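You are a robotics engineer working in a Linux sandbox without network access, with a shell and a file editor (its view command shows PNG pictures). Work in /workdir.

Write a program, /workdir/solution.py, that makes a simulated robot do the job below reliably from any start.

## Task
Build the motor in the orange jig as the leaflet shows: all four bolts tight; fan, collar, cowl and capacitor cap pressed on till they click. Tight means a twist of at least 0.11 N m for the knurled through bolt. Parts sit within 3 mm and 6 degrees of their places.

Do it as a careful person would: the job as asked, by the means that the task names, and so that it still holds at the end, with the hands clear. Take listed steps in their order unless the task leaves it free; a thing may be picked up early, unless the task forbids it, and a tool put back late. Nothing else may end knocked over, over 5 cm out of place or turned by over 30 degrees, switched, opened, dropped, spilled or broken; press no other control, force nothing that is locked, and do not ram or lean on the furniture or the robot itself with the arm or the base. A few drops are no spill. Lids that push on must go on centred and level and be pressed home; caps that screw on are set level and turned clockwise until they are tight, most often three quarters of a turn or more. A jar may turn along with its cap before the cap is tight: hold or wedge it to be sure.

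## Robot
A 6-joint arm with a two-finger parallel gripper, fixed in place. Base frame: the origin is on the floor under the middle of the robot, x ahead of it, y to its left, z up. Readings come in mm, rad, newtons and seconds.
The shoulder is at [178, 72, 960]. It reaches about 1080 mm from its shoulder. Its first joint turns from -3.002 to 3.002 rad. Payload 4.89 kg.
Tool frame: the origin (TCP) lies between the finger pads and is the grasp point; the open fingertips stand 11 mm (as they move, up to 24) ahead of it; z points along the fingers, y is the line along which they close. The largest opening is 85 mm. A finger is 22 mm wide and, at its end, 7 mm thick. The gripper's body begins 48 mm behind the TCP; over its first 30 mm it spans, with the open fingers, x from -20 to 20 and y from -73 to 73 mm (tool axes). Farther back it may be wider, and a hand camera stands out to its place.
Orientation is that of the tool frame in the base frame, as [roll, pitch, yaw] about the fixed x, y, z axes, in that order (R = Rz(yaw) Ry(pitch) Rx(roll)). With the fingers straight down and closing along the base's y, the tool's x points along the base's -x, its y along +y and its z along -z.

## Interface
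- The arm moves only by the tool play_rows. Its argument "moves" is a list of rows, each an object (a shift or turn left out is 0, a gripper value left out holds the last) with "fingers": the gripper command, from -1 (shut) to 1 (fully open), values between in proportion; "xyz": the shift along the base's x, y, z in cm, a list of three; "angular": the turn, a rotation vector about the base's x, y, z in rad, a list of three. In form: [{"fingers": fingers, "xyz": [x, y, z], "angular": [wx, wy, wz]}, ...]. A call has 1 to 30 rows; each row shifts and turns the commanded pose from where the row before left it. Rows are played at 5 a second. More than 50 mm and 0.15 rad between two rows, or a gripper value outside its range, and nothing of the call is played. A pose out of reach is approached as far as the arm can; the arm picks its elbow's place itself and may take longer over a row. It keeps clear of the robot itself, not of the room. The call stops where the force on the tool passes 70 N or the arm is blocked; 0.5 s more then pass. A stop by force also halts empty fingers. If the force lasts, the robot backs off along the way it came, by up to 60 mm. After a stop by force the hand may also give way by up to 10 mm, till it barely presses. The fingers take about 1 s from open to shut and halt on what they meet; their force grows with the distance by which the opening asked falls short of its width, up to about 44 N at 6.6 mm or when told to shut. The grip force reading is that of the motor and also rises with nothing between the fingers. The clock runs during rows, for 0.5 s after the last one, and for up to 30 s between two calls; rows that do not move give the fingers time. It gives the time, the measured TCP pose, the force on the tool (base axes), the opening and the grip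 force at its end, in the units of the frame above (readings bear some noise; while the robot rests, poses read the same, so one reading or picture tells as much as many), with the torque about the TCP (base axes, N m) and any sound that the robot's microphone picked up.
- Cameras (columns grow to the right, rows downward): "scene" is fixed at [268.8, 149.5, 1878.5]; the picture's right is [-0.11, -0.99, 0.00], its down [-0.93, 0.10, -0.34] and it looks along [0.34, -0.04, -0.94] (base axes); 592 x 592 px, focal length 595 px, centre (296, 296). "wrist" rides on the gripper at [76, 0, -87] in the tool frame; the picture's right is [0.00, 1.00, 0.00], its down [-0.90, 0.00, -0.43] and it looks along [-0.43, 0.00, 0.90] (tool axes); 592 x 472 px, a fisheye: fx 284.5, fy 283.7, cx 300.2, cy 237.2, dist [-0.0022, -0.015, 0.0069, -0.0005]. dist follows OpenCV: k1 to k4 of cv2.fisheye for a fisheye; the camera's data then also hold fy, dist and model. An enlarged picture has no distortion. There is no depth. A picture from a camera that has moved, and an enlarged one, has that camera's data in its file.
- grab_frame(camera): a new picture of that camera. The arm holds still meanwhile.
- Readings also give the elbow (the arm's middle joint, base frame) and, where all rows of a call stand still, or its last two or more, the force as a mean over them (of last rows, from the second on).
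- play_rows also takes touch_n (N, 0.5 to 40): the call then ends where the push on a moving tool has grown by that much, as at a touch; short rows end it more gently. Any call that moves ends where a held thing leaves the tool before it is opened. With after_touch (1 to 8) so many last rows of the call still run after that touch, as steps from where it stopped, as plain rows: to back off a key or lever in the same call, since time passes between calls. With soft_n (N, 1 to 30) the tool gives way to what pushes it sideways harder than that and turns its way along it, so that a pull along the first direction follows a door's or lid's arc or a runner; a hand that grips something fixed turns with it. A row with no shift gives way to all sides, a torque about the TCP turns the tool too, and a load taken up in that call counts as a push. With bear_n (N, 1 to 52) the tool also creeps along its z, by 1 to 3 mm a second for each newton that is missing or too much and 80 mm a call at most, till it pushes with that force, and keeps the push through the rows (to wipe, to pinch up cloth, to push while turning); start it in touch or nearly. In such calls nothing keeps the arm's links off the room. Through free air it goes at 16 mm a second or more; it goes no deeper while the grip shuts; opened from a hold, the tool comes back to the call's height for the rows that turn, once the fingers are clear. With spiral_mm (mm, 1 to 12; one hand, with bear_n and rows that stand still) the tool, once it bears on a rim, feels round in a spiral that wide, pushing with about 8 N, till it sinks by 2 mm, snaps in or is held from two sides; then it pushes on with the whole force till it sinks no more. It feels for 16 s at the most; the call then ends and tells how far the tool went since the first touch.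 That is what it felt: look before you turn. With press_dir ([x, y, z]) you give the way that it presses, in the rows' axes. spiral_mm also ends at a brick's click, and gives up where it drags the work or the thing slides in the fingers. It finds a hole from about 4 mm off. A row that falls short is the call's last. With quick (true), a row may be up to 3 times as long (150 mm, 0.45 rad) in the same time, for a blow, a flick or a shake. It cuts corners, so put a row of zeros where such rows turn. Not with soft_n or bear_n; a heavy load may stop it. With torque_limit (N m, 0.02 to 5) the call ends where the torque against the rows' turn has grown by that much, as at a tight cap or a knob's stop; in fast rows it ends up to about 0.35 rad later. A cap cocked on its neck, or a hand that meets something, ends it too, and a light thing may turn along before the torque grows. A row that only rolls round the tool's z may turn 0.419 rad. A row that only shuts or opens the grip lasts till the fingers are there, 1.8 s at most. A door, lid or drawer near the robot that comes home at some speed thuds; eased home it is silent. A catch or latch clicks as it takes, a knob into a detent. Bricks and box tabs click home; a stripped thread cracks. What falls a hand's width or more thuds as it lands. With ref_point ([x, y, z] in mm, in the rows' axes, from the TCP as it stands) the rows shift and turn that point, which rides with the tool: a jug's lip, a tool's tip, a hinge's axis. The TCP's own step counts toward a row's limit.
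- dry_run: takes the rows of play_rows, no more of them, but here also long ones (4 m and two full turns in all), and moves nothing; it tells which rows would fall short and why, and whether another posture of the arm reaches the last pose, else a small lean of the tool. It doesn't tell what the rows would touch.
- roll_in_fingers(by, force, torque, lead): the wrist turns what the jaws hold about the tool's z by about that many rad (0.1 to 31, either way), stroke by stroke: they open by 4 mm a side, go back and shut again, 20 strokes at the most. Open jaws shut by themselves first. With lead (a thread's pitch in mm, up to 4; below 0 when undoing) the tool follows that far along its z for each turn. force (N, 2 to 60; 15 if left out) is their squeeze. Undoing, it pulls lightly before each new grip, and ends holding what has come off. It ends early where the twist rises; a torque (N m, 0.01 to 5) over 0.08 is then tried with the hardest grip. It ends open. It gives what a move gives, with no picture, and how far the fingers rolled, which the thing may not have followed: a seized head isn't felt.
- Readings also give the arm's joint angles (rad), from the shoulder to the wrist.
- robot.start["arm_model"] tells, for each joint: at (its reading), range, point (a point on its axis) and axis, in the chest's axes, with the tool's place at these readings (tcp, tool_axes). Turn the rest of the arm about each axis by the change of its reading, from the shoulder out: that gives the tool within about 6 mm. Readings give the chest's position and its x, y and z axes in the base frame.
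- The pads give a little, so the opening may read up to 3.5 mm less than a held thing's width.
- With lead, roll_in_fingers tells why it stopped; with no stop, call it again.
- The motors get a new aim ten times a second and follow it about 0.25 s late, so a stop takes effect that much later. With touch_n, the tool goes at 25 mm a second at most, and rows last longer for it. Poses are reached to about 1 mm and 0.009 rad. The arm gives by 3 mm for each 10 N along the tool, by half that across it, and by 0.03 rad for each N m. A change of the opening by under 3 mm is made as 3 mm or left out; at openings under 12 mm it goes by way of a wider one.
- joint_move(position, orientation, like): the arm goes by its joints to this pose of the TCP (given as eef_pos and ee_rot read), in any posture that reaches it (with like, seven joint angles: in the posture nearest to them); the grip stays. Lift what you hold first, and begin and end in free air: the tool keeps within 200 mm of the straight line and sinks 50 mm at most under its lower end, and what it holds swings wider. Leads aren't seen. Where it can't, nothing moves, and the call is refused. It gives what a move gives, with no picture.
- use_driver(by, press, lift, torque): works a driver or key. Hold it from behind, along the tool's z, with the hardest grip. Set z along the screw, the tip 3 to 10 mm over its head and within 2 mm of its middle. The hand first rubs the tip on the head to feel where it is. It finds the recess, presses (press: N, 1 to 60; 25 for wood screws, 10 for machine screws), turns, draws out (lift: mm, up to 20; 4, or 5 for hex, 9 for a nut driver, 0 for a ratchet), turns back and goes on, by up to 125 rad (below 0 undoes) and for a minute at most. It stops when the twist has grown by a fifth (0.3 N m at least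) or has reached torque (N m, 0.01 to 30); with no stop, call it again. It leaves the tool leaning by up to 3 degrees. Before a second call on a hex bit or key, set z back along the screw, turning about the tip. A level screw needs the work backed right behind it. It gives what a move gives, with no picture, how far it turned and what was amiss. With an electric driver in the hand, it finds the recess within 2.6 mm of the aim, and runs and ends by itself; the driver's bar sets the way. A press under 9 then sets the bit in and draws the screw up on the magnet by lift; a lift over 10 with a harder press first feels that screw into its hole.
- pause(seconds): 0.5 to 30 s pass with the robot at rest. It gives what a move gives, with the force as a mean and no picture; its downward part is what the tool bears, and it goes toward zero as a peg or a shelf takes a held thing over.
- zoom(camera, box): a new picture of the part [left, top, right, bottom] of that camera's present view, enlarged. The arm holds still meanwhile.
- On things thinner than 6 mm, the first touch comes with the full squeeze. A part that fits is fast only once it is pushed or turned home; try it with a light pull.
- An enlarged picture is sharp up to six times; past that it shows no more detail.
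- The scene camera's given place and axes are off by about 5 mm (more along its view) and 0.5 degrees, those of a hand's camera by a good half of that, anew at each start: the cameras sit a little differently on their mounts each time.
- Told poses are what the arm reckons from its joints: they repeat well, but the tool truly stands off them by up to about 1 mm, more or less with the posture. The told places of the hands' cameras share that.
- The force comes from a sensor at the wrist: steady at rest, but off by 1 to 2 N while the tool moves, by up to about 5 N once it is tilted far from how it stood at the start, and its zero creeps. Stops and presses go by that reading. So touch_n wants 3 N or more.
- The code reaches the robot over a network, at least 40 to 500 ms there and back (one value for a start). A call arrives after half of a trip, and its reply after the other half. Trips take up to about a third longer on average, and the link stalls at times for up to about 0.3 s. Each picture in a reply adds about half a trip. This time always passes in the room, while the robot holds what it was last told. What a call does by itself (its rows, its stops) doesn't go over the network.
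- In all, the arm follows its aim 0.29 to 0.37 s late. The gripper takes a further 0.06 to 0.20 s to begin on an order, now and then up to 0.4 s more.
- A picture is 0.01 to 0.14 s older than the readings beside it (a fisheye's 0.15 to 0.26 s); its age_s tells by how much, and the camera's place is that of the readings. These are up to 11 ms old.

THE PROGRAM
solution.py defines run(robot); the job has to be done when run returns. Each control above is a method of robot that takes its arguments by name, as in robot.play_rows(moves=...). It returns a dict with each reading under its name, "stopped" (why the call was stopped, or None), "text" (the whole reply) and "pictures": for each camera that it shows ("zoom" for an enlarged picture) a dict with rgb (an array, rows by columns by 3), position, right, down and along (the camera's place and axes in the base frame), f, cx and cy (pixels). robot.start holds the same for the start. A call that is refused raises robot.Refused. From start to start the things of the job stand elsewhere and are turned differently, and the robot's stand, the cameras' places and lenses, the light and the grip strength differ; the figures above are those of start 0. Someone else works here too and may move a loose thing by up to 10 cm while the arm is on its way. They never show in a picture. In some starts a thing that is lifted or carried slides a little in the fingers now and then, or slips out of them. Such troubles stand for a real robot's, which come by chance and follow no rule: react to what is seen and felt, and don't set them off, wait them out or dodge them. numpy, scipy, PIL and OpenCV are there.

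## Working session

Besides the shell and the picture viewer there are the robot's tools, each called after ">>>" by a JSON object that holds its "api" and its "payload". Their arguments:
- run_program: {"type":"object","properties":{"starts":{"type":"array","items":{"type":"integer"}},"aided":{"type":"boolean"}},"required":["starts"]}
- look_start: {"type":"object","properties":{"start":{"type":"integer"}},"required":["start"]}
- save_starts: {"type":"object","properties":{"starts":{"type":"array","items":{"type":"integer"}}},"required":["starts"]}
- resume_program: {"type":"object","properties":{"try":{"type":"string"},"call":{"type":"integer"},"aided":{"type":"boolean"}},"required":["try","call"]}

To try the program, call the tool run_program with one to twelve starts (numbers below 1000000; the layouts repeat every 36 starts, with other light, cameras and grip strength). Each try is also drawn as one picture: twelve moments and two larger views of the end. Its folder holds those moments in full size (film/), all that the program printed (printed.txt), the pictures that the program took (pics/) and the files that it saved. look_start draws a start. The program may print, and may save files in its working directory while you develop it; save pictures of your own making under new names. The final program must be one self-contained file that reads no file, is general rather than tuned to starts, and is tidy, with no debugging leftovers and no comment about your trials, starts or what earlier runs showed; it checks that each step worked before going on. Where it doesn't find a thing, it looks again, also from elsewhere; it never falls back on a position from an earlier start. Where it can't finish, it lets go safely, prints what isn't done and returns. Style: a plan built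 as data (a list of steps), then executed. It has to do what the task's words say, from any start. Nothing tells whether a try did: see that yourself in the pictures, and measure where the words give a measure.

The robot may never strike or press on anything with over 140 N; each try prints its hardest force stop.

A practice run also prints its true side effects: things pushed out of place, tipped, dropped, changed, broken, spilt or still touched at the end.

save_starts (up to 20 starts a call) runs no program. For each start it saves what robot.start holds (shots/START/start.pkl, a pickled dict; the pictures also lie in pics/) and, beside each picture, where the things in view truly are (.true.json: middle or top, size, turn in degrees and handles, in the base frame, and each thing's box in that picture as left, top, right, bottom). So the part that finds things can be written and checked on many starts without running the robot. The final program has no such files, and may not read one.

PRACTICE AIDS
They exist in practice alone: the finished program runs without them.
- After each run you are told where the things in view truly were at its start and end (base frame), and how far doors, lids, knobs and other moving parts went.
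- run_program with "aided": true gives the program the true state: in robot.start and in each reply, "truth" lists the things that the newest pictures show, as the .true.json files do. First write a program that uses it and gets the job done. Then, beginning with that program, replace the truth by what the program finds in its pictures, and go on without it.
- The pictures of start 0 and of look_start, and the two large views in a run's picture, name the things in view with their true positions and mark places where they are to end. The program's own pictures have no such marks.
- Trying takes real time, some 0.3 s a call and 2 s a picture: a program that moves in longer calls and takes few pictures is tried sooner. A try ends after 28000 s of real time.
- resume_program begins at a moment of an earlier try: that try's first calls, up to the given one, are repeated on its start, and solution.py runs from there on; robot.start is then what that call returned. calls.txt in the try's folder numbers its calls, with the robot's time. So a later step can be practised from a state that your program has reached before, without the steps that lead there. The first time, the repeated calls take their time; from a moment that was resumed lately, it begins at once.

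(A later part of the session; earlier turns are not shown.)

>>> {"api": "run_program", "payload": {"starts": [324,325,326,327,328,329,331,332,333,334,336,337], "aided": false}}

```text
start 324: the program ran to its end; ended at 1181 s after 443 calls; force stops 0; side effects: none; picture: runs/047_start324/film.png
truly, at the start (base frame, mm): front end shield middle [555.0, 239.0, 749.0], turned -123.0 degrees; ball bearing middle [782.0, 107.0, 744.0], turned 163.0 degrees; teal motor stator middle [742.0, 222.0, 777.0], turned 80.0 degrees; motor rotor middle [881.0, -272.0, 760.0], turned -8.0 degrees; brass spacer sleeve middle [782.0, -226.0, 749.0], turned -174.0 degrees; ball bearing middle [599.0, -10.0, 744.0], turned 15.0 degrees; red fibre washer middle [521.0, -300.0, 755.0], turned -75.0 degrees; rear end shield middle [556.0, 500.0, 750.0], turned -27.0 degrees; white run capacitor middle [635.0, -345.0, 767.0], turned -75.0 degrees; knurled through bolt middle [710.0, -146.0, 790.0], turned -90.0 degrees; knurled through bolt middle [710.0, -178.0, 790.0], turned -90.0 degrees; knurled through bolt middle [710.0, -210.0, 790.0], turned -90.0 degrees; knurled through bolt middle [710.0, -242.0, 790.0], turned -90.0 degrees; white cooling fan middle [556.0, -172.0, 751.0], turned 92.0 degrees; black fan collar middle [702.0, -5.0, 744.0], turned 35.0 degrees; teal fan cowl middle [712.0, 501.0, 769.0], turned -25.0 degrees
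truly, at the end (base frame, mm): front end shield middle [620.0, 70.0, 783.0], turned 180.0 degrees; teal motor stator middle [620.0, 59.0, 819.0], turned -90.0 degrees; rear end shield middle [621.0, 70.0, 860.0], turned -90.0 degrees; white run capacitor middle [621.0, 7.0, 818.0], turned 60.0 degrees; knurled through bolt middle [653.0, 37.0, 824.0], turned -34.0 degrees; knurled through bolt middle [653.0, 103.0, 824.0], turned -29.0 degrees; knurled through bolt middle [587.0, 103.0, 824.0], turned -47.0 degrees; knurled through bolt middle [587.0, 37.0, 824.0], turned -84.0 degrees; white cooling fan middle [621.0, 70.0, 884.0], turned 122.0 degrees; teal fan cowl middle [621.0, 70.0, 882.0], turned -90.0 degrees; black capacitor cap middle [621.0, 7.0, 846.0], turned -80.0 degrees; motor leaflet middle [939.0, 165.0, 873.0], turned -96.0 degrees; washer rest middle [521.0, -300.0, 747.0], turned -75.0 degrees
rear shield: a part slipped out of the fingers
bolt 1: a part slipped out of the fingers
The motor is built.

start 325: the program ran to its end; ended at 1138 s after 421 calls; force stops 0; side effects: none; picture: runs/047_start325/film.png
truly, at the start (base frame, mm): front end shield middle [311.0, 525.0, 749.0], turned -60.0 degrees; ball bearing middle [347.0, 610.0, 744.0], turned 49.0 degrees; teal motor stator middle [441.0, 709.0, 777.0], turned 55.0 degrees; motor rotor middle [589.0, 353.0, 760.0], turned 115.0 degrees; brass spacer sleeve middle [856.0, 439.0, 749.0], turned 61.0 degrees; ball bearing middle [666.0, 573.0, 744.0], turned 36.0 degrees; red fibre washer middle [738.0, 279.0, 755.0], turned -56.0 degrees; rear end shield middle [182.0, 691.0, 750.0], turned -39.0 degrees; white run capacitor middle [684.0, 189.0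, 767.0], turned -62.0 degrees; knurled through bolt middle [711.0, 434.0, 790.0], turned -45.0 degrees; knurled through bolt middle [734.0, 412.0, 790.0], turned -45.0 degrees; knurled through bolt middle [756.0, 389.0, 790.0], turned -45.0 degrees; knurled through bolt middle [779.0, 367.0, 790.0], turned -45.0 degrees; white cooling fan middle [434.0, 360.0, 751.0], turned -45.0 degrees; black fan collar middle [473.0, 426.0, 744.0], turned -10.0 degrees; teal fan cowl middle [309.0, 821.0, 769.0], turned -119.0 degrees
truly, at the end (base frame, mm): front end shield middle [495.0, 524.0, 783.0], turned -45.0 degrees; teal motor stator middle [503.0, 516.0, 819.0], turned -45.0 degrees; rear end shield middle [495.0, 524.0, 860.0], turned -46.0 degrees; white run capacitor middle [540.0, 479.0, 818.0], turned 73.0 degrees; knurled through bolt middle [541.0, 523.0, 824.0], turned -15.0 degrees; knurled through bolt middle [495.0, 570.0, 824.0], turned -7.0 degrees; knurled through bolt middle [448.0, 524.0, 824.0], turned 2.0 degrees; knurled through bolt middle [494.0, 477.0, 824.0], turned -45.0 degrees; white cooling fan middle [495.0, 524.0, 884.0], turned -31.0 degrees; teal fan cowl middle [495.0, 524.0, 882.0], turned -135.0 degrees; black capacitor cap middle [540.0, 479.0, 846.0], turned 23.0 degrees; washer rest middle [738.0, 279.0, 747.0], turned -56.0 degrees; motor leaflet middle [695.0, 805.0, 873.0], turned -42.0 degrees
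The motor is built.

start 326: the program ran to its end; ended at 1174 s after 437 calls; force stops 0; side effects: none; picture: runs/047_start326/film.png
truly, at the start (base frame, mm): front end shield middle [195.0, 552.0, 749.0], turned -23.0 degrees; ball bearing middle [531.0, 398.0, 744.0], turned -77.0 degrees; teal motor stator middle [368.0, 637.0, 777.0], turned -141.0 degrees; motor rotor middle [756.0, 184.0, 760.0], turned 180.0 degrees; brass spacer sleeve middle [310.0, 377.0, 749.0], turned 90.0 degrees; ball bearing middle [784.0, 491.0, 744.0], turned -70.0 degrees; red fibre washer middle [534.0, 228.0, 755.0], turned -58.0 degrees; rear end shield middle [241.0, 732.0, 750.0], turned 76.0 degrees; white run capacitor middle [440.0, 333.0, 767.0], turned 81.0 degrees; knurled through bolt middle [641.0, 434.0, 790.0], turned -45.0 degrees; knurled through bolt middle [663.0, 412.0, 790.0], turned -45.0 degrees; knurled through bolt middle [686.0, 389.0, 790.0], turned -45.0 degrees; knurled through bolt middle [709.0, 366.0, 790.0], turned -45.0 degrees; white cooling fan middle [617.0, 308.0, 751.0], turned 14.0 degrees; black fan collar middle [502.0, 646.0, 744.0], turned -86.0 degrees; teal fan cowl middle [208.0, 937.0, 769.0], turned 51.0 degrees
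truly, at the end (base frame, mm): front end shield middle [424.0, 524.0, 783.0], turned -45.0 degrees; teal motor stator middle [433.0, 516.0, 819.0], turned -45.0 degrees; rear end shield middle [425.0, 524.0, 860.0], turned 45.0 degrees; white run capacitor middle [470.0, 480.0, 818.0], turned -173.0 degrees; knurled through bolt middle [471.0, 524.0, 824.0], turned -8.0 degrees; knurled through bolt middle [424.0, 570.0, 824.0], turned 18.0 degrees; knurled through bolt middle [378.0, 524.0, 824.0], turned 6.0 degrees; knurled through bolt middle [424.0, 477.0, 824.0], turned -33.0 degrees; white cooling fan middle [424.0, 524.0, 884.0], turned 44.0 degrees; teal fan cowl middle [425.0, 524.0, 882.0], turned 45.0 degrees; black capacitor cap middle [470.0, 480.0, 846.0], turned -161.0 degrees; motor leaflet middle [642.0, 730.0, 873.0], turned -51.0 degrees; washer rest middle [534.0, 228.0, 747.0], turned -58.0 degrees
front bearing: the bearing is not where it was
The motor is built.

start 327: the program ran to its end; ended at 1322 s after 439 calls; force stops 0; side effects: none; picture: runs/047_start327/film.png
truly, at the start (base frame, mm): front end shield middle [308.0, 516.0, 749.0], turned 133.0 degrees; ball bearing middle [442.0, 392.0, 744.0], turned -148.0 degrees; teal motor stator middle [448.0, 587.0, 777.0], turned -52.0 degrees; motor rotor middle [655.0, 168.0, 760.0], turned -109.0 degrees; brass spacer sleeve middle [606.0, 395.0, 749.0], turned -17.0 degrees; ball bearing middle [678.0, 352.0, 744.0], turned 94.0 degrees; red fibre washer middle [591.0, 203.0, 755.0], turned -40.0 degrees; rear end shield middle [267.0, 649.0, 750.0], turned -165.0 degrees; white run capacitor middle [531.0, 354.0, 767.0], turned 18.0 degrees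; knurled through bolt middle [747.0, 399.0, 790.0], turned -45.0 degrees; knurled through bolt middle [769.0, 376.0, 790.0], turned -45.0 degrees; knurled through bolt middle [792.0, 354.0, 790.0], turned -45.0 degrees; knurled through bolt middle [815.0, 331.0, 790.0], turned -45.0 degrees; white cooling fan middle [629.0, 536.0, 751.0], turned -60.0 degrees; black fan collar middle [795.0, 480.0, 744.0], turned 125.0 degrees; teal fan cowl middle [308.0, 821.0, 769.0], turned 69.0 degrees
truly, at the end (base frame, mm): front end shield middle [530.0, 488.0, 783.0], turned 135.0 degrees; teal motor stator middle [539.0, 481.0, 819.0], turned -45.0 degrees; rear end shield middle [530.0, 489.0, 860.0], turned 135.0 degrees; white run capacitor middle [575.0, 444.0, 818.0], turned 123.0 degrees; knurled through bolt middle [577.0, 488.0, 824.0], turned -16.0 degrees; knurled through bolt middle [530.0, 535.0, 824.0], turned 9.0 degrees; knurled through bolt middle [484.0, 489.0, 824.0], turned 13.0 degrees; knurled through bolt middle [530.0, 442.0, 824.0], turned -43.0 degrees; white cooling fan middle [531.0, 489.0, 884.0], turned 165.0 degrees; teal fan cowl middle [530.0, 489.0, 882.0], turned 45.0 degrees; black capacitor cap middle [575.0, 444.0, 846.0], turned -79.0 degrees; washer rest middle [591.0, 203.0, 747.0], turned -40.0 degrees; motor leaflet middle [744.0, 737.0, 873.0], turned -50.0 degrees
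The motor is built.

start 328: the program ran to its end; ended at 1180 s after 438 calls; force stops 0; side effects: none; picture: runs/047_start328/film.png
truly, at the start (base frame, mm): front end shield middle [358.0, 458.0, 749.0], turned 20.0 degrees; ball bearing middle [702.0, 530.0, 744.0], turned -140.0 degrees; teal motor stator middle [371.0, 734.0, 777.0], turned 151.0 degrees; motor rotor middle [591.0, 585.0, 760.0], turned -52.0 degrees; brass spacer sleeve middle [835.0, 381.0, 749.0], turned 102.0 degrees; ball bearing middle [476.0, 388.0, 744.0], turned 152.0 degrees; red fibre washer middle [714.0, 298.0, 755.0], turned -79.0 degrees; rear end shield middle [156.0, 676.0, 750.0], turned -73.0 degrees; white run capacitor middle [675.0, 380.0, 767.0], turned -177.0 degrees; knurled through bolt middle [711.0, 434.0, 790.0], turned -45.0 degrees; knurled through bolt middle [734.0, 412.0, 790.0], turned -45.0 degrees; knurled through bolt middle [757.0, 389.0, 790.0], turned -45.0 degrees; knurled through bolt middle [779.0, 366.0, 790.0], turned -45.0 degrees; white cooling fan middle [448.0, 614.0, 751.0], turned -127.0 degrees; black fan collar middle [570.0, 292.0, 744.0], turned -14.0 degrees; teal fan cowl middle [266.0, 861.0, 769.0], turned 131.0 degrees
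truly, at the end (base frame, mm): front end shield middle [495.0, 523.0, 783.0], turned 45.0 degrees; teal motor stator middle [503.0, 516.0, 819.0], turned -45.0 degrees; rear end shield middle [495.0, 524.0, 860.0], turned -135.0 degrees; white run capacitor middle [540.0, 480.0, 818.0], turned -58.0 degrees; knurled through bolt middle [542.0, 524.0, 824.0], turned -9.0 degrees; knurled through bolt middle [495.0, 570.0, 824.0], turned 10.0 degrees; knurled through bolt middle [449.0, 523.0, 824.0], turned 4.0 degrees; knurled through bolt middle [495.0, 477.0, 824.0], turned -41.0 degrees; white cooling fan middle [495.0, 524.0, 884.0], turned -36.0 degrees; teal fan cowl middle [495.0, 524.0, 882.0], turned 135.0 degrees; black capacitor cap middle [540.0, 480.0, 846.0], turned 102.0 degrees; washer rest middle [714.0, 298.0, 747.0], turned -79.0 degrees; motor leaflet middle [755.0, 739.0, 873.0], turned -48.0 degrees
The motor is built.

start 329: the program ran to its end; ended at 1127 s after 424 calls; force stops 0; side effects: none; picture: runs/047_start329/film.png
truly, at the start (base frame, mm): front end shield middle [372.0, 898.0, 749.0], turned -150.0 degrees; ball bearing middle [782.0, 375.0, 744.0], turned 31.0 degrees; teal motor stator middle [406.0, 706.0, 777.0], turned 88.0 degrees; motor rotor middle [891.0, 337.0, 760.0], turned -26.0 degrees; brass spacer sleeve middle [565.0, 459.0, 749.0], turned 133.0 degrees; ball bearing middle [750.0, 276.0, 744.0], turned 103.0 degrees; red fibre washer middle [703.0, 231.0, 755.0], turned -41.0 degrees; rear end shield middle [426.0, 506.0, 750.0], turned 134.0 degrees; white run capacitor middle [712.0, 423.0, 767.0], turned 147.0 degrees; knurled through bolt middle [747.0, 470.0, 790.0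], turned -45.0 degrees; knurled through bolt middle [769.0, 447.0, 790.0], turned -45.0 degrees; knurled through bolt middle [792.0, 424.0, 790.0], turned -45.0 degrees; knurled through bolt middle [815.0, 402.0, 790.0], turned -45.0 degrees; white cooling fan middle [625.0, 354.0, 751.0], turned 164.0 degrees; black fan collar middle [669.0, 652.0, 744.0], turned -33.0 degrees; teal fan cowl middle [218.0, 776.0, 769.0], turned -109.0 degrees
truly, at the end (base frame, mm): front end shield middle [531.0, 559.0, 783.0], turned -135.0 degrees; teal motor stator middle [538.0, 550.0, 819.0], turned -46.0 degrees; rear end shield middle [531.0, 558.0, 860.0], turned 134.0 degrees; white run capacitor middle [575.0, 514.0, 818.0], turned -106.0 degrees; knurled through bolt middle [577.0, 558.0, 824.0], turned -13.0 degrees; knurled through bolt middle [531.0, 605.0, 824.0], turned 17.0 degrees; knurled through bolt middle [484.0, 559.0, 824.0], turned -3.0 degrees; knurled through bolt middle [530.0, 512.0, 824.0], turned -46.0 degrees; white cooling fan middle [530.0, 558.0, 884.0], turned -167.0 degrees; teal fan cowl middle [531.0, 558.0, 882.0], turned -136.0 degrees; black capacitor cap middle [575.0, 514.0, 846.0], turned -132.0 degrees; motor leaflet middle [726.0, 804.0, 873.0], turned -40.0 degrees
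rear bearing: a part slipped out of the fingers
collar: the collar is not where it was
The motor is built.

start 331: the program ran to its end; ended at 1172 s after 434 calls; force stops 0; side effects: none; picture: runs/047_start331/film.png
truly, at the start (base frame, mm): front end shield middle [307.0, 594.0, 749.0], turned 12.0 degrees; ball bearing middle [651.0, 260.0, 744.0], turned 85.0 degrees; teal motor stator middle [376.0, 745.0, 777.0], turned 96.0 degrees; motor rotor middle [605.0, 654.0, 760.0], turned -162.0 degrees; brass spacer sleeve middle [769.0, 504.0, 749.0], turned 168.0 degrees; ball bearing middle [688.0, 548.0, 744.0], turned 100.0 degrees; red fibre washer middle [539.0, 243.0, 755.0], turned -57.0 degrees; rear end shield middle [164.0, 728.0, 750.0], turned -19.0 degrees; white run capacitor middle [657.0, 604.0, 767.0], turned 129.0 degrees; knurled through bolt middle [676.0, 470.0, 790.0], turned -45.0 degrees; knurled through bolt middle [699.0, 447.0, 790.0], turned -45.0 degrees; knurled through bolt middle [721.0, 424.0, 790.0], turned -45.0 degrees; knurled through bolt middle [744.0, 402.0, 790.0], turned -45.0 degrees; white cooling fan middle [766.0, 305.0, 751.0], turned 5.0 degrees; black fan collar middle [515.0, 623.0, 744.0], turned -107.0 degrees; teal fan cowl middle [314.0, 943.0, 769.0], turned -152.0 degrees
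truly, at the end (base frame, mm): front end shield middle [460.0, 559.0, 783.0], turned 45.0 degrees; teal motor stator middle [468.0, 551.0, 819.0], turned -45.0 degrees; rear end shield middle [460.0, 559.0, 860.0], turned -45.0 degrees; white run capacitor middle [504.0, 515.0, 818.0], turned -127.0 degrees; knurled through bolt middle [506.0, 559.0, 824.0], turned -5.0 degrees; knurled through bolt middle [460.0, 606.0, 824.0], turned -6.0 degrees; knurled through bolt middle [413.0, 559.0, 824.0], turned 8.0 degrees; knurled through bolt middle [459.0, 512.0, 824.0], turned -36.0 degrees; white cooling fan middle [460.0, 559.0, 884.0], turned 34.0 degrees; teal fan cowl middle [460.0, 559.0, 882.0], turned -135.0 degrees; black capacitor cap middle [504.0, 515.0, 846.0], turned -7.0 degrees; motor leaflet middle [691.0, 774.0, 873.0], turned -48.0 degrees; washer rest middle [539.0, 243.0, 747.0], turned -57.0 degrees
The motor is built.

start 332: the program ran to its end; ended at 1244 s after 423 calls; force stops 0; side effects: none; picture: runs/047_start332/film.png
truly, at the start (base frame, mm): front end shield middle [455.0, 593.0, 749.0], turned -18.0 degrees; ball bearing middle [725.0, 348.0, 744.0], turned -161.0 degrees; teal motor stator middle [536.0, 713.0, 777.0], turned -62.0 degrees; motor rotor middle [536.0, 381.0, 760.0], turned -178.0 degrees; brass spacer sleeve middle [684.0, 539.0, 749.0], turned 141.0 degrees; ball bearing middle [660.0, 309.0, 744.0], turned -70.0 degrees; red fibre washer middle [785.0, 226.0, 755.0], turned -56.0 degrees; rear end shield middle [306.0, 669.0, 750.0], turned 169.0 degrees; white run capacitor middle [416.0, 428.0, 767.0], turned -88.0 degrees; knurled through bolt middle [782.0, 434.0, 790.0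], turned -45.0 degrees; knurled through bolt middle [805.0, 412.0, 790.0], turned -45.0 degrees; knurled through bolt middle [827.0, 389.0, 790.0], turned -45.0 degrees; knurled through bolt middle [850.0, 367.0, 790.0], turned -45.0 degrees; white cooling fan middle [857.0, 177.0, 751.0], turned -42.0 degrees; black fan collar middle [784.0, 357.0, 744.0], turned 47.0 degrees; teal fan cowl middle [360.0, 821.0, 769.0], turned 132.0 degrees
truly, at the end (base frame, mm): front end shield middle [565.0, 524.0, 783.0], turned -45.0 degrees; teal motor stator middle [574.0, 516.0, 819.0], turned -45.0 degrees; rear end shield middle [565.0, 524.0, 860.0], turned 135.0 degrees; white run capacitor middle [611.0, 480.0, 818.0], turned 16.0 degrees; knurled through bolt middle [612.0, 524.0, 824.0], turned -15.0 degrees; knurled through bolt middle [565.0, 571.0, 824.0], turned -10.0 degrees; knurled through bolt middle [519.0, 524.0, 824.0], turned 7.0 degrees; knurled through bolt middle [565.0, 477.0, 824.0], turned -46.0 degrees; white cooling fan middle [566.0, 524.0, 884.0], turned -12.0 degrees; teal fan cowl middle [565.0, 524.0, 882.0], turned 135.0 degrees; black capacitor cap middle [611.0, 480.0, 846.0], turned 117.0 degrees; motor leaflet middle [748.0, 810.0, 873.0], turned -48.0 degrees
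The motor is built.

start 333: the program ran to its end; ended at 1272 s after 478 calls; force stops 0; side effects: none; picture: runs/047_start333/film.png
truly, at the start (base frame, mm): front end shield middle [496.0, -344.0, 749.0], turned 7.0 degrees; ball bearing middle [452.0, -830.0, 744.0], turned 41.0 degrees; teal motor stator middle [644.0, -367.0, 777.0], turned 47.0 degrees; motor rotor middle [325.0, -500.0, 760.0], turned 21.0 degrees; brass spacer sleeve middle [296.0, -599.0, 749.0], turned 80.0 degrees; ball bearing middle [523.0, -726.0, 744.0], turned 169.0 degrees; red fibre washer middle [184.0, -682.0, 755.0], turned -161.0 degrees; rear end shield middle [726.0, -207.0, 750.0], turned -136.0 degrees; white run capacitor middle [261.0, -563.0, 767.0], turned 32.0 degrees; knurled through bolt middle [399.0, -747.0, 790.0], turned -135.0 degrees; knurled through bolt middle [376.0, -769.0, 790.0], turned -135.0 degrees; knurled through bolt middle [354.0, -792.0, 790.0], turned -135.0 degrees; knurled through bolt middle [331.0, -815.0, 790.0], turned -135.0 degrees; white cooling fan middle [202.0, -854.0, 751.0], turned -82.0 degrees; black fan collar middle [589.0, -615.0, 744.0], turned 65.0 degrees; teal fan cowl middle [867.0, -316.0, 769.0], turned -98.0 degrees
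truly, at the end (base frame, mm): front end shield middle [488.0, -530.0, 783.0], turned -45.0 degrees; teal motor stator middle [480.0, -538.0, 819.0], turned -135.0 degrees; rear end shield middle [488.0, -530.0, 860.0], turned -135.0 degrees; white run capacitor middle [443.0, -575.0, 818.0], turned 165.0 degrees; knurled through bolt middle [488.0, -577.0, 824.0], turned -105.0 degrees; knurled through bolt middle [535.0, -530.0, 824.0], turned -107.0 degrees; knurled through bolt middle [488.0, -483.0, 824.0], turned -100.0 degrees; knurled through bolt middle [442.0, -530.0, 824.0], turned -125.0 degrees; white cooling fan middle [488.0, -530.0, 884.0], turned -52.0 degrees; teal fan cowl middle [488.0, -530.0, 882.0], turned -135.0 degrees; black capacitor cap middle [443.0, -575.0, 846.0], turned 76.0 degrees; washer rest middle [184.0, -682.0, 747.0], turned -161.0 degrees; motor leaflet middle [730.0, -765.0, 873.0], turned -135.0 degrees
front shield: a part slipped out of the fingers
The motor is built.

start 334: the program ran to its end; ended at 1235 s after 470 calls; force stops 0; side effects: none; picture: runs/047_start334/film.png
truly, at the start (base frame, mm): front end shield middle [157.0, 565.0, 749.0], turned 116.0 degrees; ball bearing middle [347.0, 474.0, 744.0], turned 18.0 degrees; teal motor stator middle [308.0, 636.0, 777.0], turned 26.0 degrees; motor rotor middle [695.0, 202.0, 760.0], turned 81.0 degrees; brass spacer sleeve middle [492.0, 257.0, 749.0], turned 124.0 degrees; ball bearing middle [592.0, 285.0, 744.0], turned 98.0 degrees; red fibre washer middle [572.0, 172.0, 755.0], turned -50.0 degrees; rear end shield middle [83.0, 733.0, 750.0], turned -84.0 degrees; white run capacitor middle [630.0, 324.0, 767.0],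 turned 92.0 degrees; knurled through bolt middle [640.0, 434.0, 790.0], turned -45.0 degrees; knurled through bolt middle [663.0, 412.0, 790.0], turned -45.0 degrees; knurled through bolt middle [686.0, 389.0, 790.0], turned -45.0 degrees; knurled through bolt middle [708.0, 367.0, 790.0], turned -45.0 degrees; white cooling fan middle [391.0, 387.0, 751.0], turned 150.0 degrees; black fan collar middle [657.0, 520.0, 744.0], turned 38.0 degrees; teal fan cowl middle [359.0, 874.0, 769.0], turned -128.0 degrees
truly, at the end (base frame, mm): teal motor stator middle [432.0, 516.0, 819.0], turned -45.0 degrees; rear end shield middle [424.0, 524.0, 860.0], turned -135.0 degrees; knurled through bolt middle [471.0, 524.0, 824.0], turned -8.0 degrees; knurled through bolt middle [424.0, 570.0, 824.0], turned -132.0 degrees; knurled through bolt middle [377.0, 523.0, 824.0], turned 5.0 degrees; knurled through bolt middle [424.0, 477.0, 824.0], turned -47.0 degrees; white cooling fan middle [424.0, 524.0, 884.0], turned 165.0 degrees; teal fan cowl middle [424.0, 524.0, 882.0], turned -135.0 degrees; black capacitor cap middle [469.0, 480.0, 846.0], turned -13.0 degrees; motor leaflet middle [681.0, 741.0, 873.0], turned -47.0 degrees; washer rest middle [572.0, 172.0, 747.0], turned -50.0 degrees
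bolt 2: a part slipped out of the fingers
bolt 2: the bolt is not on its seat
The motor is built.

start 336: the program ran to its end; ended at 1260 s after 459 calls; force stops 0; side effects: none; picture: runs/047_start336/film.png
truly, at the start (base frame, mm): front end shield middle [405.0, 464.0, 749.0], turned 33.0 degrees; ball bearing middle [811.0, 212.0, 744.0], turned 20.0 degrees; teal motor stator middle [464.0, 631.0, 777.0], turned 13.0 degrees; motor rotor middle [616.0, 434.0, 760.0], turned -33.0 degrees; brass spacer sleeve middle [643.0, 89.0, 749.0], turned -50.0 degrees; ball bearing middle [857.0, 487.0, 744.0], turned -86.0 degrees; red fibre washer middle [687.0, 158.0, 755.0], turned -68.0 degrees; rear end shield middle [255.0, 628.0, 750.0], turned -128.0 degrees; white run capacitor middle [741.0, 260.0, 767.0], turned 178.0 degrees; knurled through bolt middle [747.0, 399.0, 790.0], turned -45.0 degrees; knurled through bolt middle [769.0, 376.0, 790.0], turned -45.0 degrees; knurled through bolt middle [792.0, 354.0, 790.0], turned -45.0 degrees; knurled through bolt middle [814.0, 331.0, 790.0], turned -45.0 degrees; white cooling fan middle [530.0, 305.0, 751.0], turned 82.0 degrees; black fan collar middle [789.0, 459.0, 744.0], turned -3.0 degrees; teal fan cowl middle [166.0, 736.0, 769.0], turned 126.0 degrees
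truly, at the end (base frame, mm): front end shield middle [530.0, 488.0, 783.0], turned 45.0 degrees; teal motor stator middle [538.0, 480.0, 819.0], turned -46.0 degrees; rear end shield middle [530.0, 488.0, 860.0], turned -135.0 degrees; white run capacitor middle [574.0, 443.0, 818.0], turned -62.0 degrees; knurled through bolt middle [577.0, 488.0, 824.0], turned -14.0 degrees; knurled through bolt middle [530.0, 535.0, 824.0], turned 10.0 degrees; knurled through bolt middle [483.0, 489.0, 824.0], turned 18.0 degrees; knurled through bolt middle [530.0, 442.0, 824.0], turned -48.0 degrees; white cooling fan middle [530.0, 489.0, 884.0], turned 97.0 degrees; teal fan cowl middle [530.0, 488.0, 882.0], turned 45.0 degrees; black capacitor cap middle [574.0, 443.0, 846.0], turned -99.0 degrees; motor leaflet middle [689.0, 704.0, 873.0], turned -43.0 degrees; washer rest middle [687.0, 158.0, 747.0], turned -68.0 degrees
The motor is built.

start 337: the program ran to its end; ended at 1128 s after 429 calls; force stops 0; side effects: none; picture: runs/047_start337/film.png
truly, at the start (base frame, mm): front end shield middle [279.0, 656.0, 749.0], turned 31.0 degrees; ball bearing middle [530.0, 703.0, 744.0], turned 93.0 degrees; teal motor stator middle [367.0, 856.0, 777.0], turned 130.0 degrees; motor rotor middle [508.0, 583.0, 767.0], turned -161.0 degrees; brass spacer sleeve middle [483.0, 479.0, 749.0], turned -41.0 degrees; ball bearing middle [665.0, 656.0, 744.0], turned 155.0 degrees; red fibre washer middle [641.0, 412.0, 755.0], turned -49.0 degrees; rear end shield middle [152.0, 749.0, 750.0], turned -11.0 degrees; white run capacitor middle [432.0, 428.0, 767.0], turned 60.0 degrees; knurled through bolt middle [676.0, 540.0, 790.0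], turned -45.0 degrees; knurled through bolt middle [699.0, 518.0, 790.0], turned -45.0 degrees; knurled through bolt middle [721.0, 495.0, 790.0], turned -45.0 degrees; knurled through bolt middle [744.0, 472.0, 790.0], turned -45.0 degrees; white cooling fan middle [757.0, 341.0, 751.0], turned 141.0 degrees; black fan collar middle [749.0, 561.0, 744.0], turned 162.0 degrees; teal fan cowl middle [187.0, 983.0, 769.0], turned 116.0 degrees
truly, at the end (base frame, mm): front end shield middle [459.0, 630.0, 783.0], turned 45.0 degrees; teal motor stator middle [467.0, 622.0, 819.0], turned -45.0 degrees; rear end shield middle [459.0, 630.0, 860.0], turned -45.0 degrees; white run capacitor middle [504.0, 585.0, 818.0], turned 165.0 degrees; knurled through bolt middle [506.0, 630.0, 824.0], turned -5.0 degrees; knurled through bolt middle [459.0, 676.0, 824.0], turned 2.0 degrees; knurled through bolt middle [413.0, 629.0, 824.0], turned 6.0 degrees; knurled through bolt middle [460.0, 583.0, 824.0], turned -39.0 degrees; white cooling fan middle [459.0, 629.0, 884.0], turned 171.0 degrees; teal fan cowl middle [459.0, 630.0, 882.0], turned 45.0 degrees; black capacitor cap middle [504.0, 585.0, 846.0], turned -47.0 degrees; washer rest middle [641.0, 412.0, 747.0], turned -49.0 degrees; motor leaflet middle [628.0, 897.0, 873.0], turned -49.0 degrees
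stator: the stator is not where it was
The motor is built.
```

```bash
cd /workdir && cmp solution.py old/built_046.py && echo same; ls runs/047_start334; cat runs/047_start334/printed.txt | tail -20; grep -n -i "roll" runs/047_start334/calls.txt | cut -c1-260
```

```text
same
calls.txt
film
film.png
pics
printed.txt
solution.py
bolt 2: a part slipped out of the fingers
bolt 2: the bolt is not on its seat
The motor is built.
342:342 668.7 s roll_in_fingers
343:343 714.5 s roll_in_fingers
349:349 787.0 s roll_in_fingers
350:350 832.1 s roll_in_fingers
356:356 903.2 s roll_in_fingers
357:357 948.4 s roll_in_fingers
363:363 1021.7 s roll_in_fingers
364:364 1067.6 s roll_in_fingers
```

View /workdir/runs/047_start334/film.png

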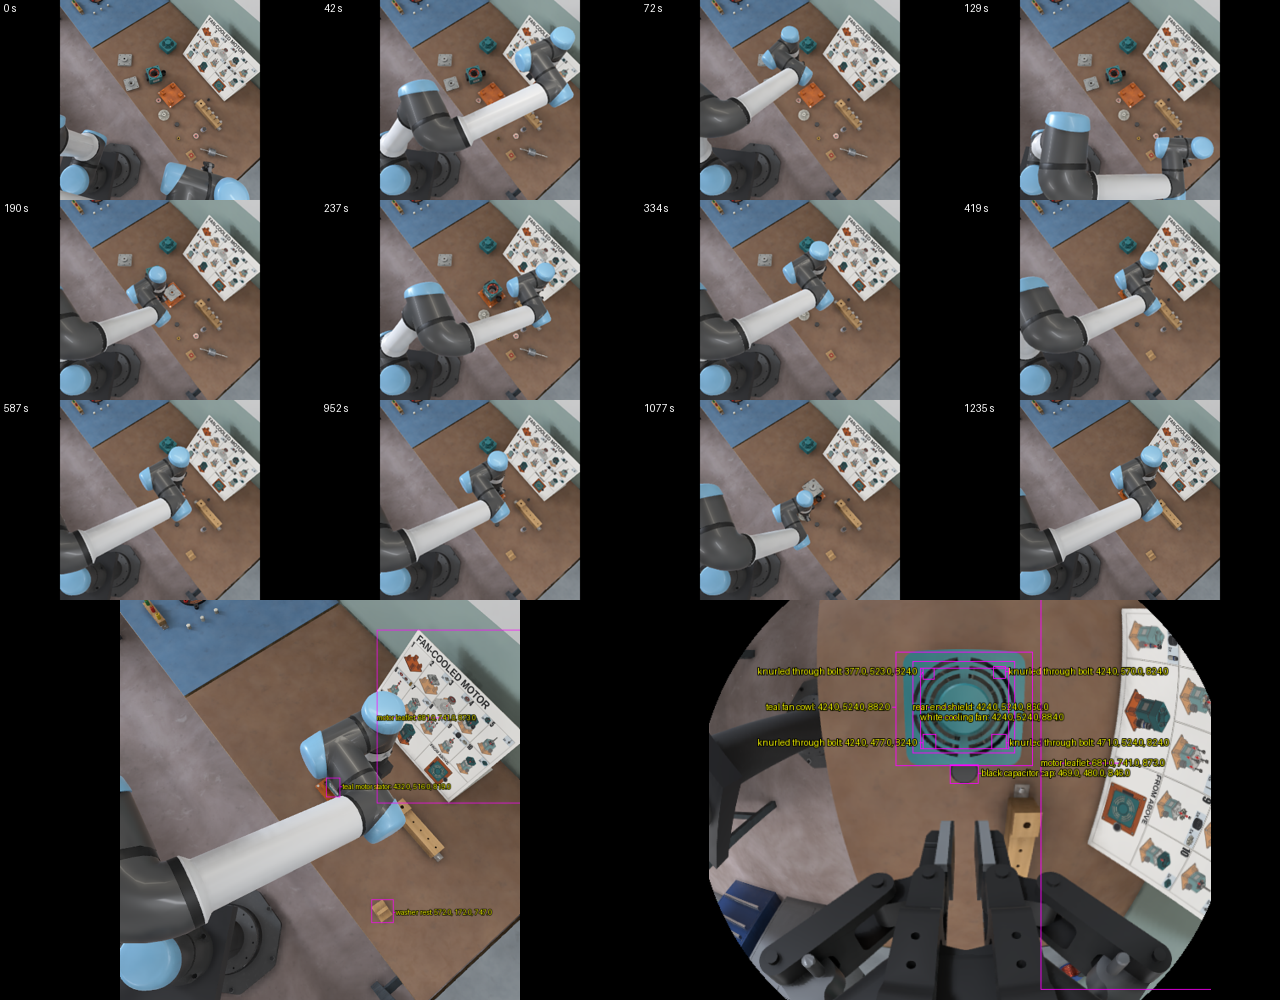

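```bash
cd /workdir && sed -n 296,366p runs/047_start334/calls.txt | awk '{printf "%s:%s:%s  ", $1,$2,$4} END {print ""}'; echo; grep -n "def tighten" -A42 solution.py; grep -n "^PLAN" -A40 solution.py
```

```text
296:518.0:play_rows  297:519.3:play_rows  298:519.3:zoom  299:525.0:play_rows  300:525.0:zoom  301:527.3:play_rows  302:533.7:play_rows  303:534.8:play_rows  304:536.8:play_rows  305:536.8:zoom  306:538.5:play_rows  307:541.8:play_rows  308:541.8:zoom  309:547.2:play_rows  310:547.3:zoom  311:548.7:play_rows  312:550.3:play_rows  313:551.8:play_rows  314:553.5:play_rows  315:553.6:zoom  316:559.5:play_rows  317:559.6:zoom  318:560.8:play_rows  319:562.1:play_rows  320:568.7:play_rows  321:569.9:play_rows  322:571.4:play_rows  323:571.4:zoom  324:575.5:play_rows  325:575.5:zoom  326:577.0:play_rows  327:578.5:play_rows  328:579.8:play_rows  329:581.6:play_rows  330:581.6:zoom  331:587.1:play_rows  332:587.2:zoom  333:589.4:play_rows  334:596.0:play_rows  335:597.4:play_rows  336:598.9:play_rows  337:599.0:zoom  338:601.2:play_rows  339:601.3:zoom  340:602.7:play_rows  341:604.1:play_rows  342:668.7:roll_in_fingers  343:714.5:roll_in_fingers  344:716.0:play_rows  345:718.5:play_rows  346:718.6:zoom  347:720.1:play_rows  348:721.4:play_rows  349:787.0:roll_in_fingers  350:832.1:roll_in_fingers  351:833.7:play_rows  352:835.8:play_rows  353:835.9:zoom  354:837.4:play_rows  355:838.7:play_rows  356:903.2:roll_in_fingers  357:948.4:roll_in_fingers  358:949.9:play_rows  359:952.3:play_rows  360:952.4:zoom  361:953.8:play_rows  362:955.2:play_rows  363:1021.7:roll_in_fingers  364:1067.6:roll_in_fingers  365:1069.1:play_rows  366:1072.2:play_rows  

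1848:    def tighten(self, step):
1849-        """Rolls the bolt's head between the fingers until its thread is used up and the twist is reached."""
1850-        arm, hands, bolt = self.arm, self.hands, self.parts[step.on]
1851-        bolt.at = upright(bolt.at[:3, 3], np.arctan2(*(bolt.middle - arm.shoulder)[1::-1]))
1852-        hands.straddle(bolt, Grasp(0.0, 0.0, *BOLT_GRIP))
1853-        for _ in range(4):
1854-            reply = arm.note(arm.robot.roll_in_fingers(by=31, force=15, torque=BOLT_TWIST, lead=BOLT_PITCH))
1855-            turned = min(reply.get("fingers rolled", 0.0), BOLT_THREAD - bolt.turned)
1856-            bolt.at, bolt.turned = shifted(bolt.at, -BOLT_PITCH * turned / (2 * np.pi) * UP), bolt.turned + turned
1857-            if reply["stopped"]:
1858-                break
1859-        hands.rise(40)
1860-        if "torque asked" not in (reply["stopped"] or ""):
1861-            raise Trouble("the bolt does not come tight")
1862-        if bolt.turned < 0.75 * BOLT_THREAD:
1863-            raise Trouble("the bolt binds before its head is down")
1864-
1865-    @property
1866-    def clicked(self):
1867-        return self.arm.clicks > self.earlier_clicks
1868-
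1869-    def press(self, step):
1870-        """Puts the part on, and presses it until it has clicked."""
1871-        thing, seats = self.part_and_seats(step)
1872-        if not self.clicked:
1873-            self.put_on(thing, seats, step)
1874-            if not self.sits(thing, seats[0], step.release):
1875-                raise Trouble(f"the {thing.kind} does not sit right")
1876-        if not self.clicked:
1877-            self.hands.press(thing, self.seat)
1878-        if not self.clicked:
1879-            raise Trouble(f"the {thing.kind} does not click")
1880-        thing.at, thing.loose, thing.astray = self.seat, False, False
1881-
1882-    def leave(self, step):
1883-        self.hands.rise(80)
1884-
1885-
1886-def run(robot):
1887-    job = Job(robot)
1888-    for done, step in enumerate(PLAN):
1889-        if not job.do(step):
1890-            job.give_up()
1649:PLAN = [
1650-    Step("measure", "jig"),
1651-    Step("survey", "parts"),
1652-    Step("clear", "room in the jig"),
1653-    Step("place", "front shield", "front shield", "jig", (0, 0, 34), entry=7),
1654-    Step("place", "front bearing", "bearing", "front shield", (0, 0, 13), entry=5, release=3.5),
1655-    Step("place", "stator", "stator", "front shield", (0, 0, 8), entry=8, yaw=-QUARTER),
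1656-    Step("stand", "rotor upright in the rack", "rotor"),
1657-    Step("place", "rotor", "rotor", "front shield", (0, 0, -27), entry=56, release=20, mark="stator"),
1658-    Step("place", "sleeve", "sleeve", "rotor", (0, 0, 88), entry=70, release=22),
1659-    Step("place", "rear bearing", "bearing", "rotor", (0, 0, 107), entry=51, release=6),
1660-    Step("place", "washer", "washer", "rotor", (0, 0, 116), entry=42, release=6),
1661-    Step("place", "rear shield", "rear shield", "stator", (0, 0, 68), entry=55),
1662-    *(Step("place", f"bolt {k + 1}", "bolt", "rear shield", (*hole, -69.2), entry=78, release=20, mark="rear shield")
1663-      for k, hole in enumerate(BOLT_HOLES)),
1664-    *(Step("tighten", f"bolt {k} tight", on=f"bolt {k}") for k in (1, 3, 2, 4)),
1665-    Step("press", "fan", "fan", "rear shield", (0, 0, 22.8), entry=32, release=5),
1666-    Step("press", "collar", "collar", "rear shield", (0, 0, 45), entry=11, release=5),
1667-    Step("press", "cowl", "cowl", "rear shield", (0, 0, 2.8), entry=52, release=6, mark="rear shield"),
1668-    Step("place", "capacitor", "capacitor", "stator", (*CUP, 9), entry=25, release=8),
1669-    Step("press", "capacitor cap", "cap", "capacitor", (0, 0, 48), entry=8, release=3.5),
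1670-    Step("leave", "hands clear"),
1671-]
1672-TRIES = 7
1673-# A bolt: the grip that clears the shaft, the twist (N m), the thread's pitch and its length (rad).
1674-BOLT_GRIP, BOLT_TWIST, BOLT_PITCH, BOLT_THREAD = (14.8, 87), 0.18, 0.8, 8 * np.pi
1675-
1676-
1677-class Job:
1678-    """Carries out the steps of the plan; each can be tried again after a trouble."""
1679-
1680-    def __init__(self, robot):
1681-        self.arm = Arm(robot)
1682-        self.eye = Eye(self.arm)
1683-        self.bench = self.hands = self.scout = self.seat = None
1684-        self.parts, self.earlier_clicks = {}, 0
1685-        self.troubles = (Trouble, robot.Refused, ArithmeticError, LookupError, TypeError, ValueError, cv2.error)
1686-
1687-    def do(self, step):
1688-        """Tries the step until it has worked; returns whether it did."""
1689-        self.seat, self.earlier_clicks = None, self.arm.clicks
```

```bash
cd /workdir && ls runs/047_start334/pics | wc -l; ls runs/047_start334/pics | tail -40 | tr '\n' ' '; for s in 324 325 326 327 328 329 331 332 333 334 336 337; do echo -n "$s: "; grep roll_in runs/047_start$s/calls.txt | awk '{printf "%s ", $2}'; echo; done
```

```text
358
439_zoom.json 439_zoom.png 441_zoom.json 441_zoom.png 445_zoom.json 445_zoom.png 447_zoom.json 447_zoom.png 454_zoom.json 454_zoom.png 463_zoom.json 463_zoom.png 465_zoom.json 465_zoom.png 469_zoom.json 469_zoom.png 471_zoom.json 471_zoom.png 476_zoom.json 476_zoom.png 485_zoom.json 485_zoom.png 487_zoom.json 487_zoom.png 491_zoom.json 491_zoom.png 493_zoom.json 493_zoom.png 499_zoom.json 499_zoom.png 501_zoom.json 501_zoom.png 503_zoom.json 503_zoom.png 507_zoom.json 507_zoom.png 509_zoom.json 509_zoom.png 514_zoom.json 514_zoom.png 324: 600.0 652.5 726.2 770.9 843.6 889.7 960.1 1004.4 
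325: 546.6 593.2 664.9 711.2 782.0 828.0 899.8 945.7 
326: 585.8 631.1 702.6 747.8 818.9 865.0 936.9 981.9 
327: 703.7 749.2 821.6 867.8 940.3 985.3 1059.2 1104.3 
328: 600.4 644.8 717.7 761.2 831.2 877.2 951.8 997.0 
329: 550.5 595.1 663.1 707.5 777.8 822.5 892.2 935.9 
331: 577.5 622.8 700.6 745.7 820.0 865.2 937.2 982.6 
332: 633.7 678.7 751.3 796.7 869.2 914.8 987.0 1032.6 
333: 702.7 746.1 815.8 859.9 929.6 973.4 1041.9 1086.4 
334: 668.7 714.5 787.0 832.1 903.2 948.4 1021.7 1067.6 
336: 669.1 716.2 789.4 836.2 909.6 955.9 1028.7 1075.9 
337: 566.6 610.5 679.7 723.8 794.6 838.5 907.9 951.7 
```

```bash
cd /workdir && python3 - <<'E'
from PIL import Image, ImageDraw
S=[324,325,326,327,328,329,331,332,333,334,336,337]
W,H=640,200
out=Image.new('RGB',(W*3//1*2//2,H*4*1+400))
out=Image.new('RGB',(3*600,4*260))
for i,s in enumerate(S):
    im=Image.open(f'runs/047_start{s}/film.png').convert('RGB')
    a=im.crop((120,600,520,1000)).resize((260,260)); b=im.crop((708,600,1212,1000)).resize((328,260))
    x,y=(i%3)*600,(i//3)*260
    out.paste(a,(x,y)); out.paste(b,(x+262,y)); ImageDraw.Draw(out).text((x+4,y+4),str(s),fill=(255,255,0))
out.save('/tmp/ends47.png')
E
```

```text
(no output)
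```

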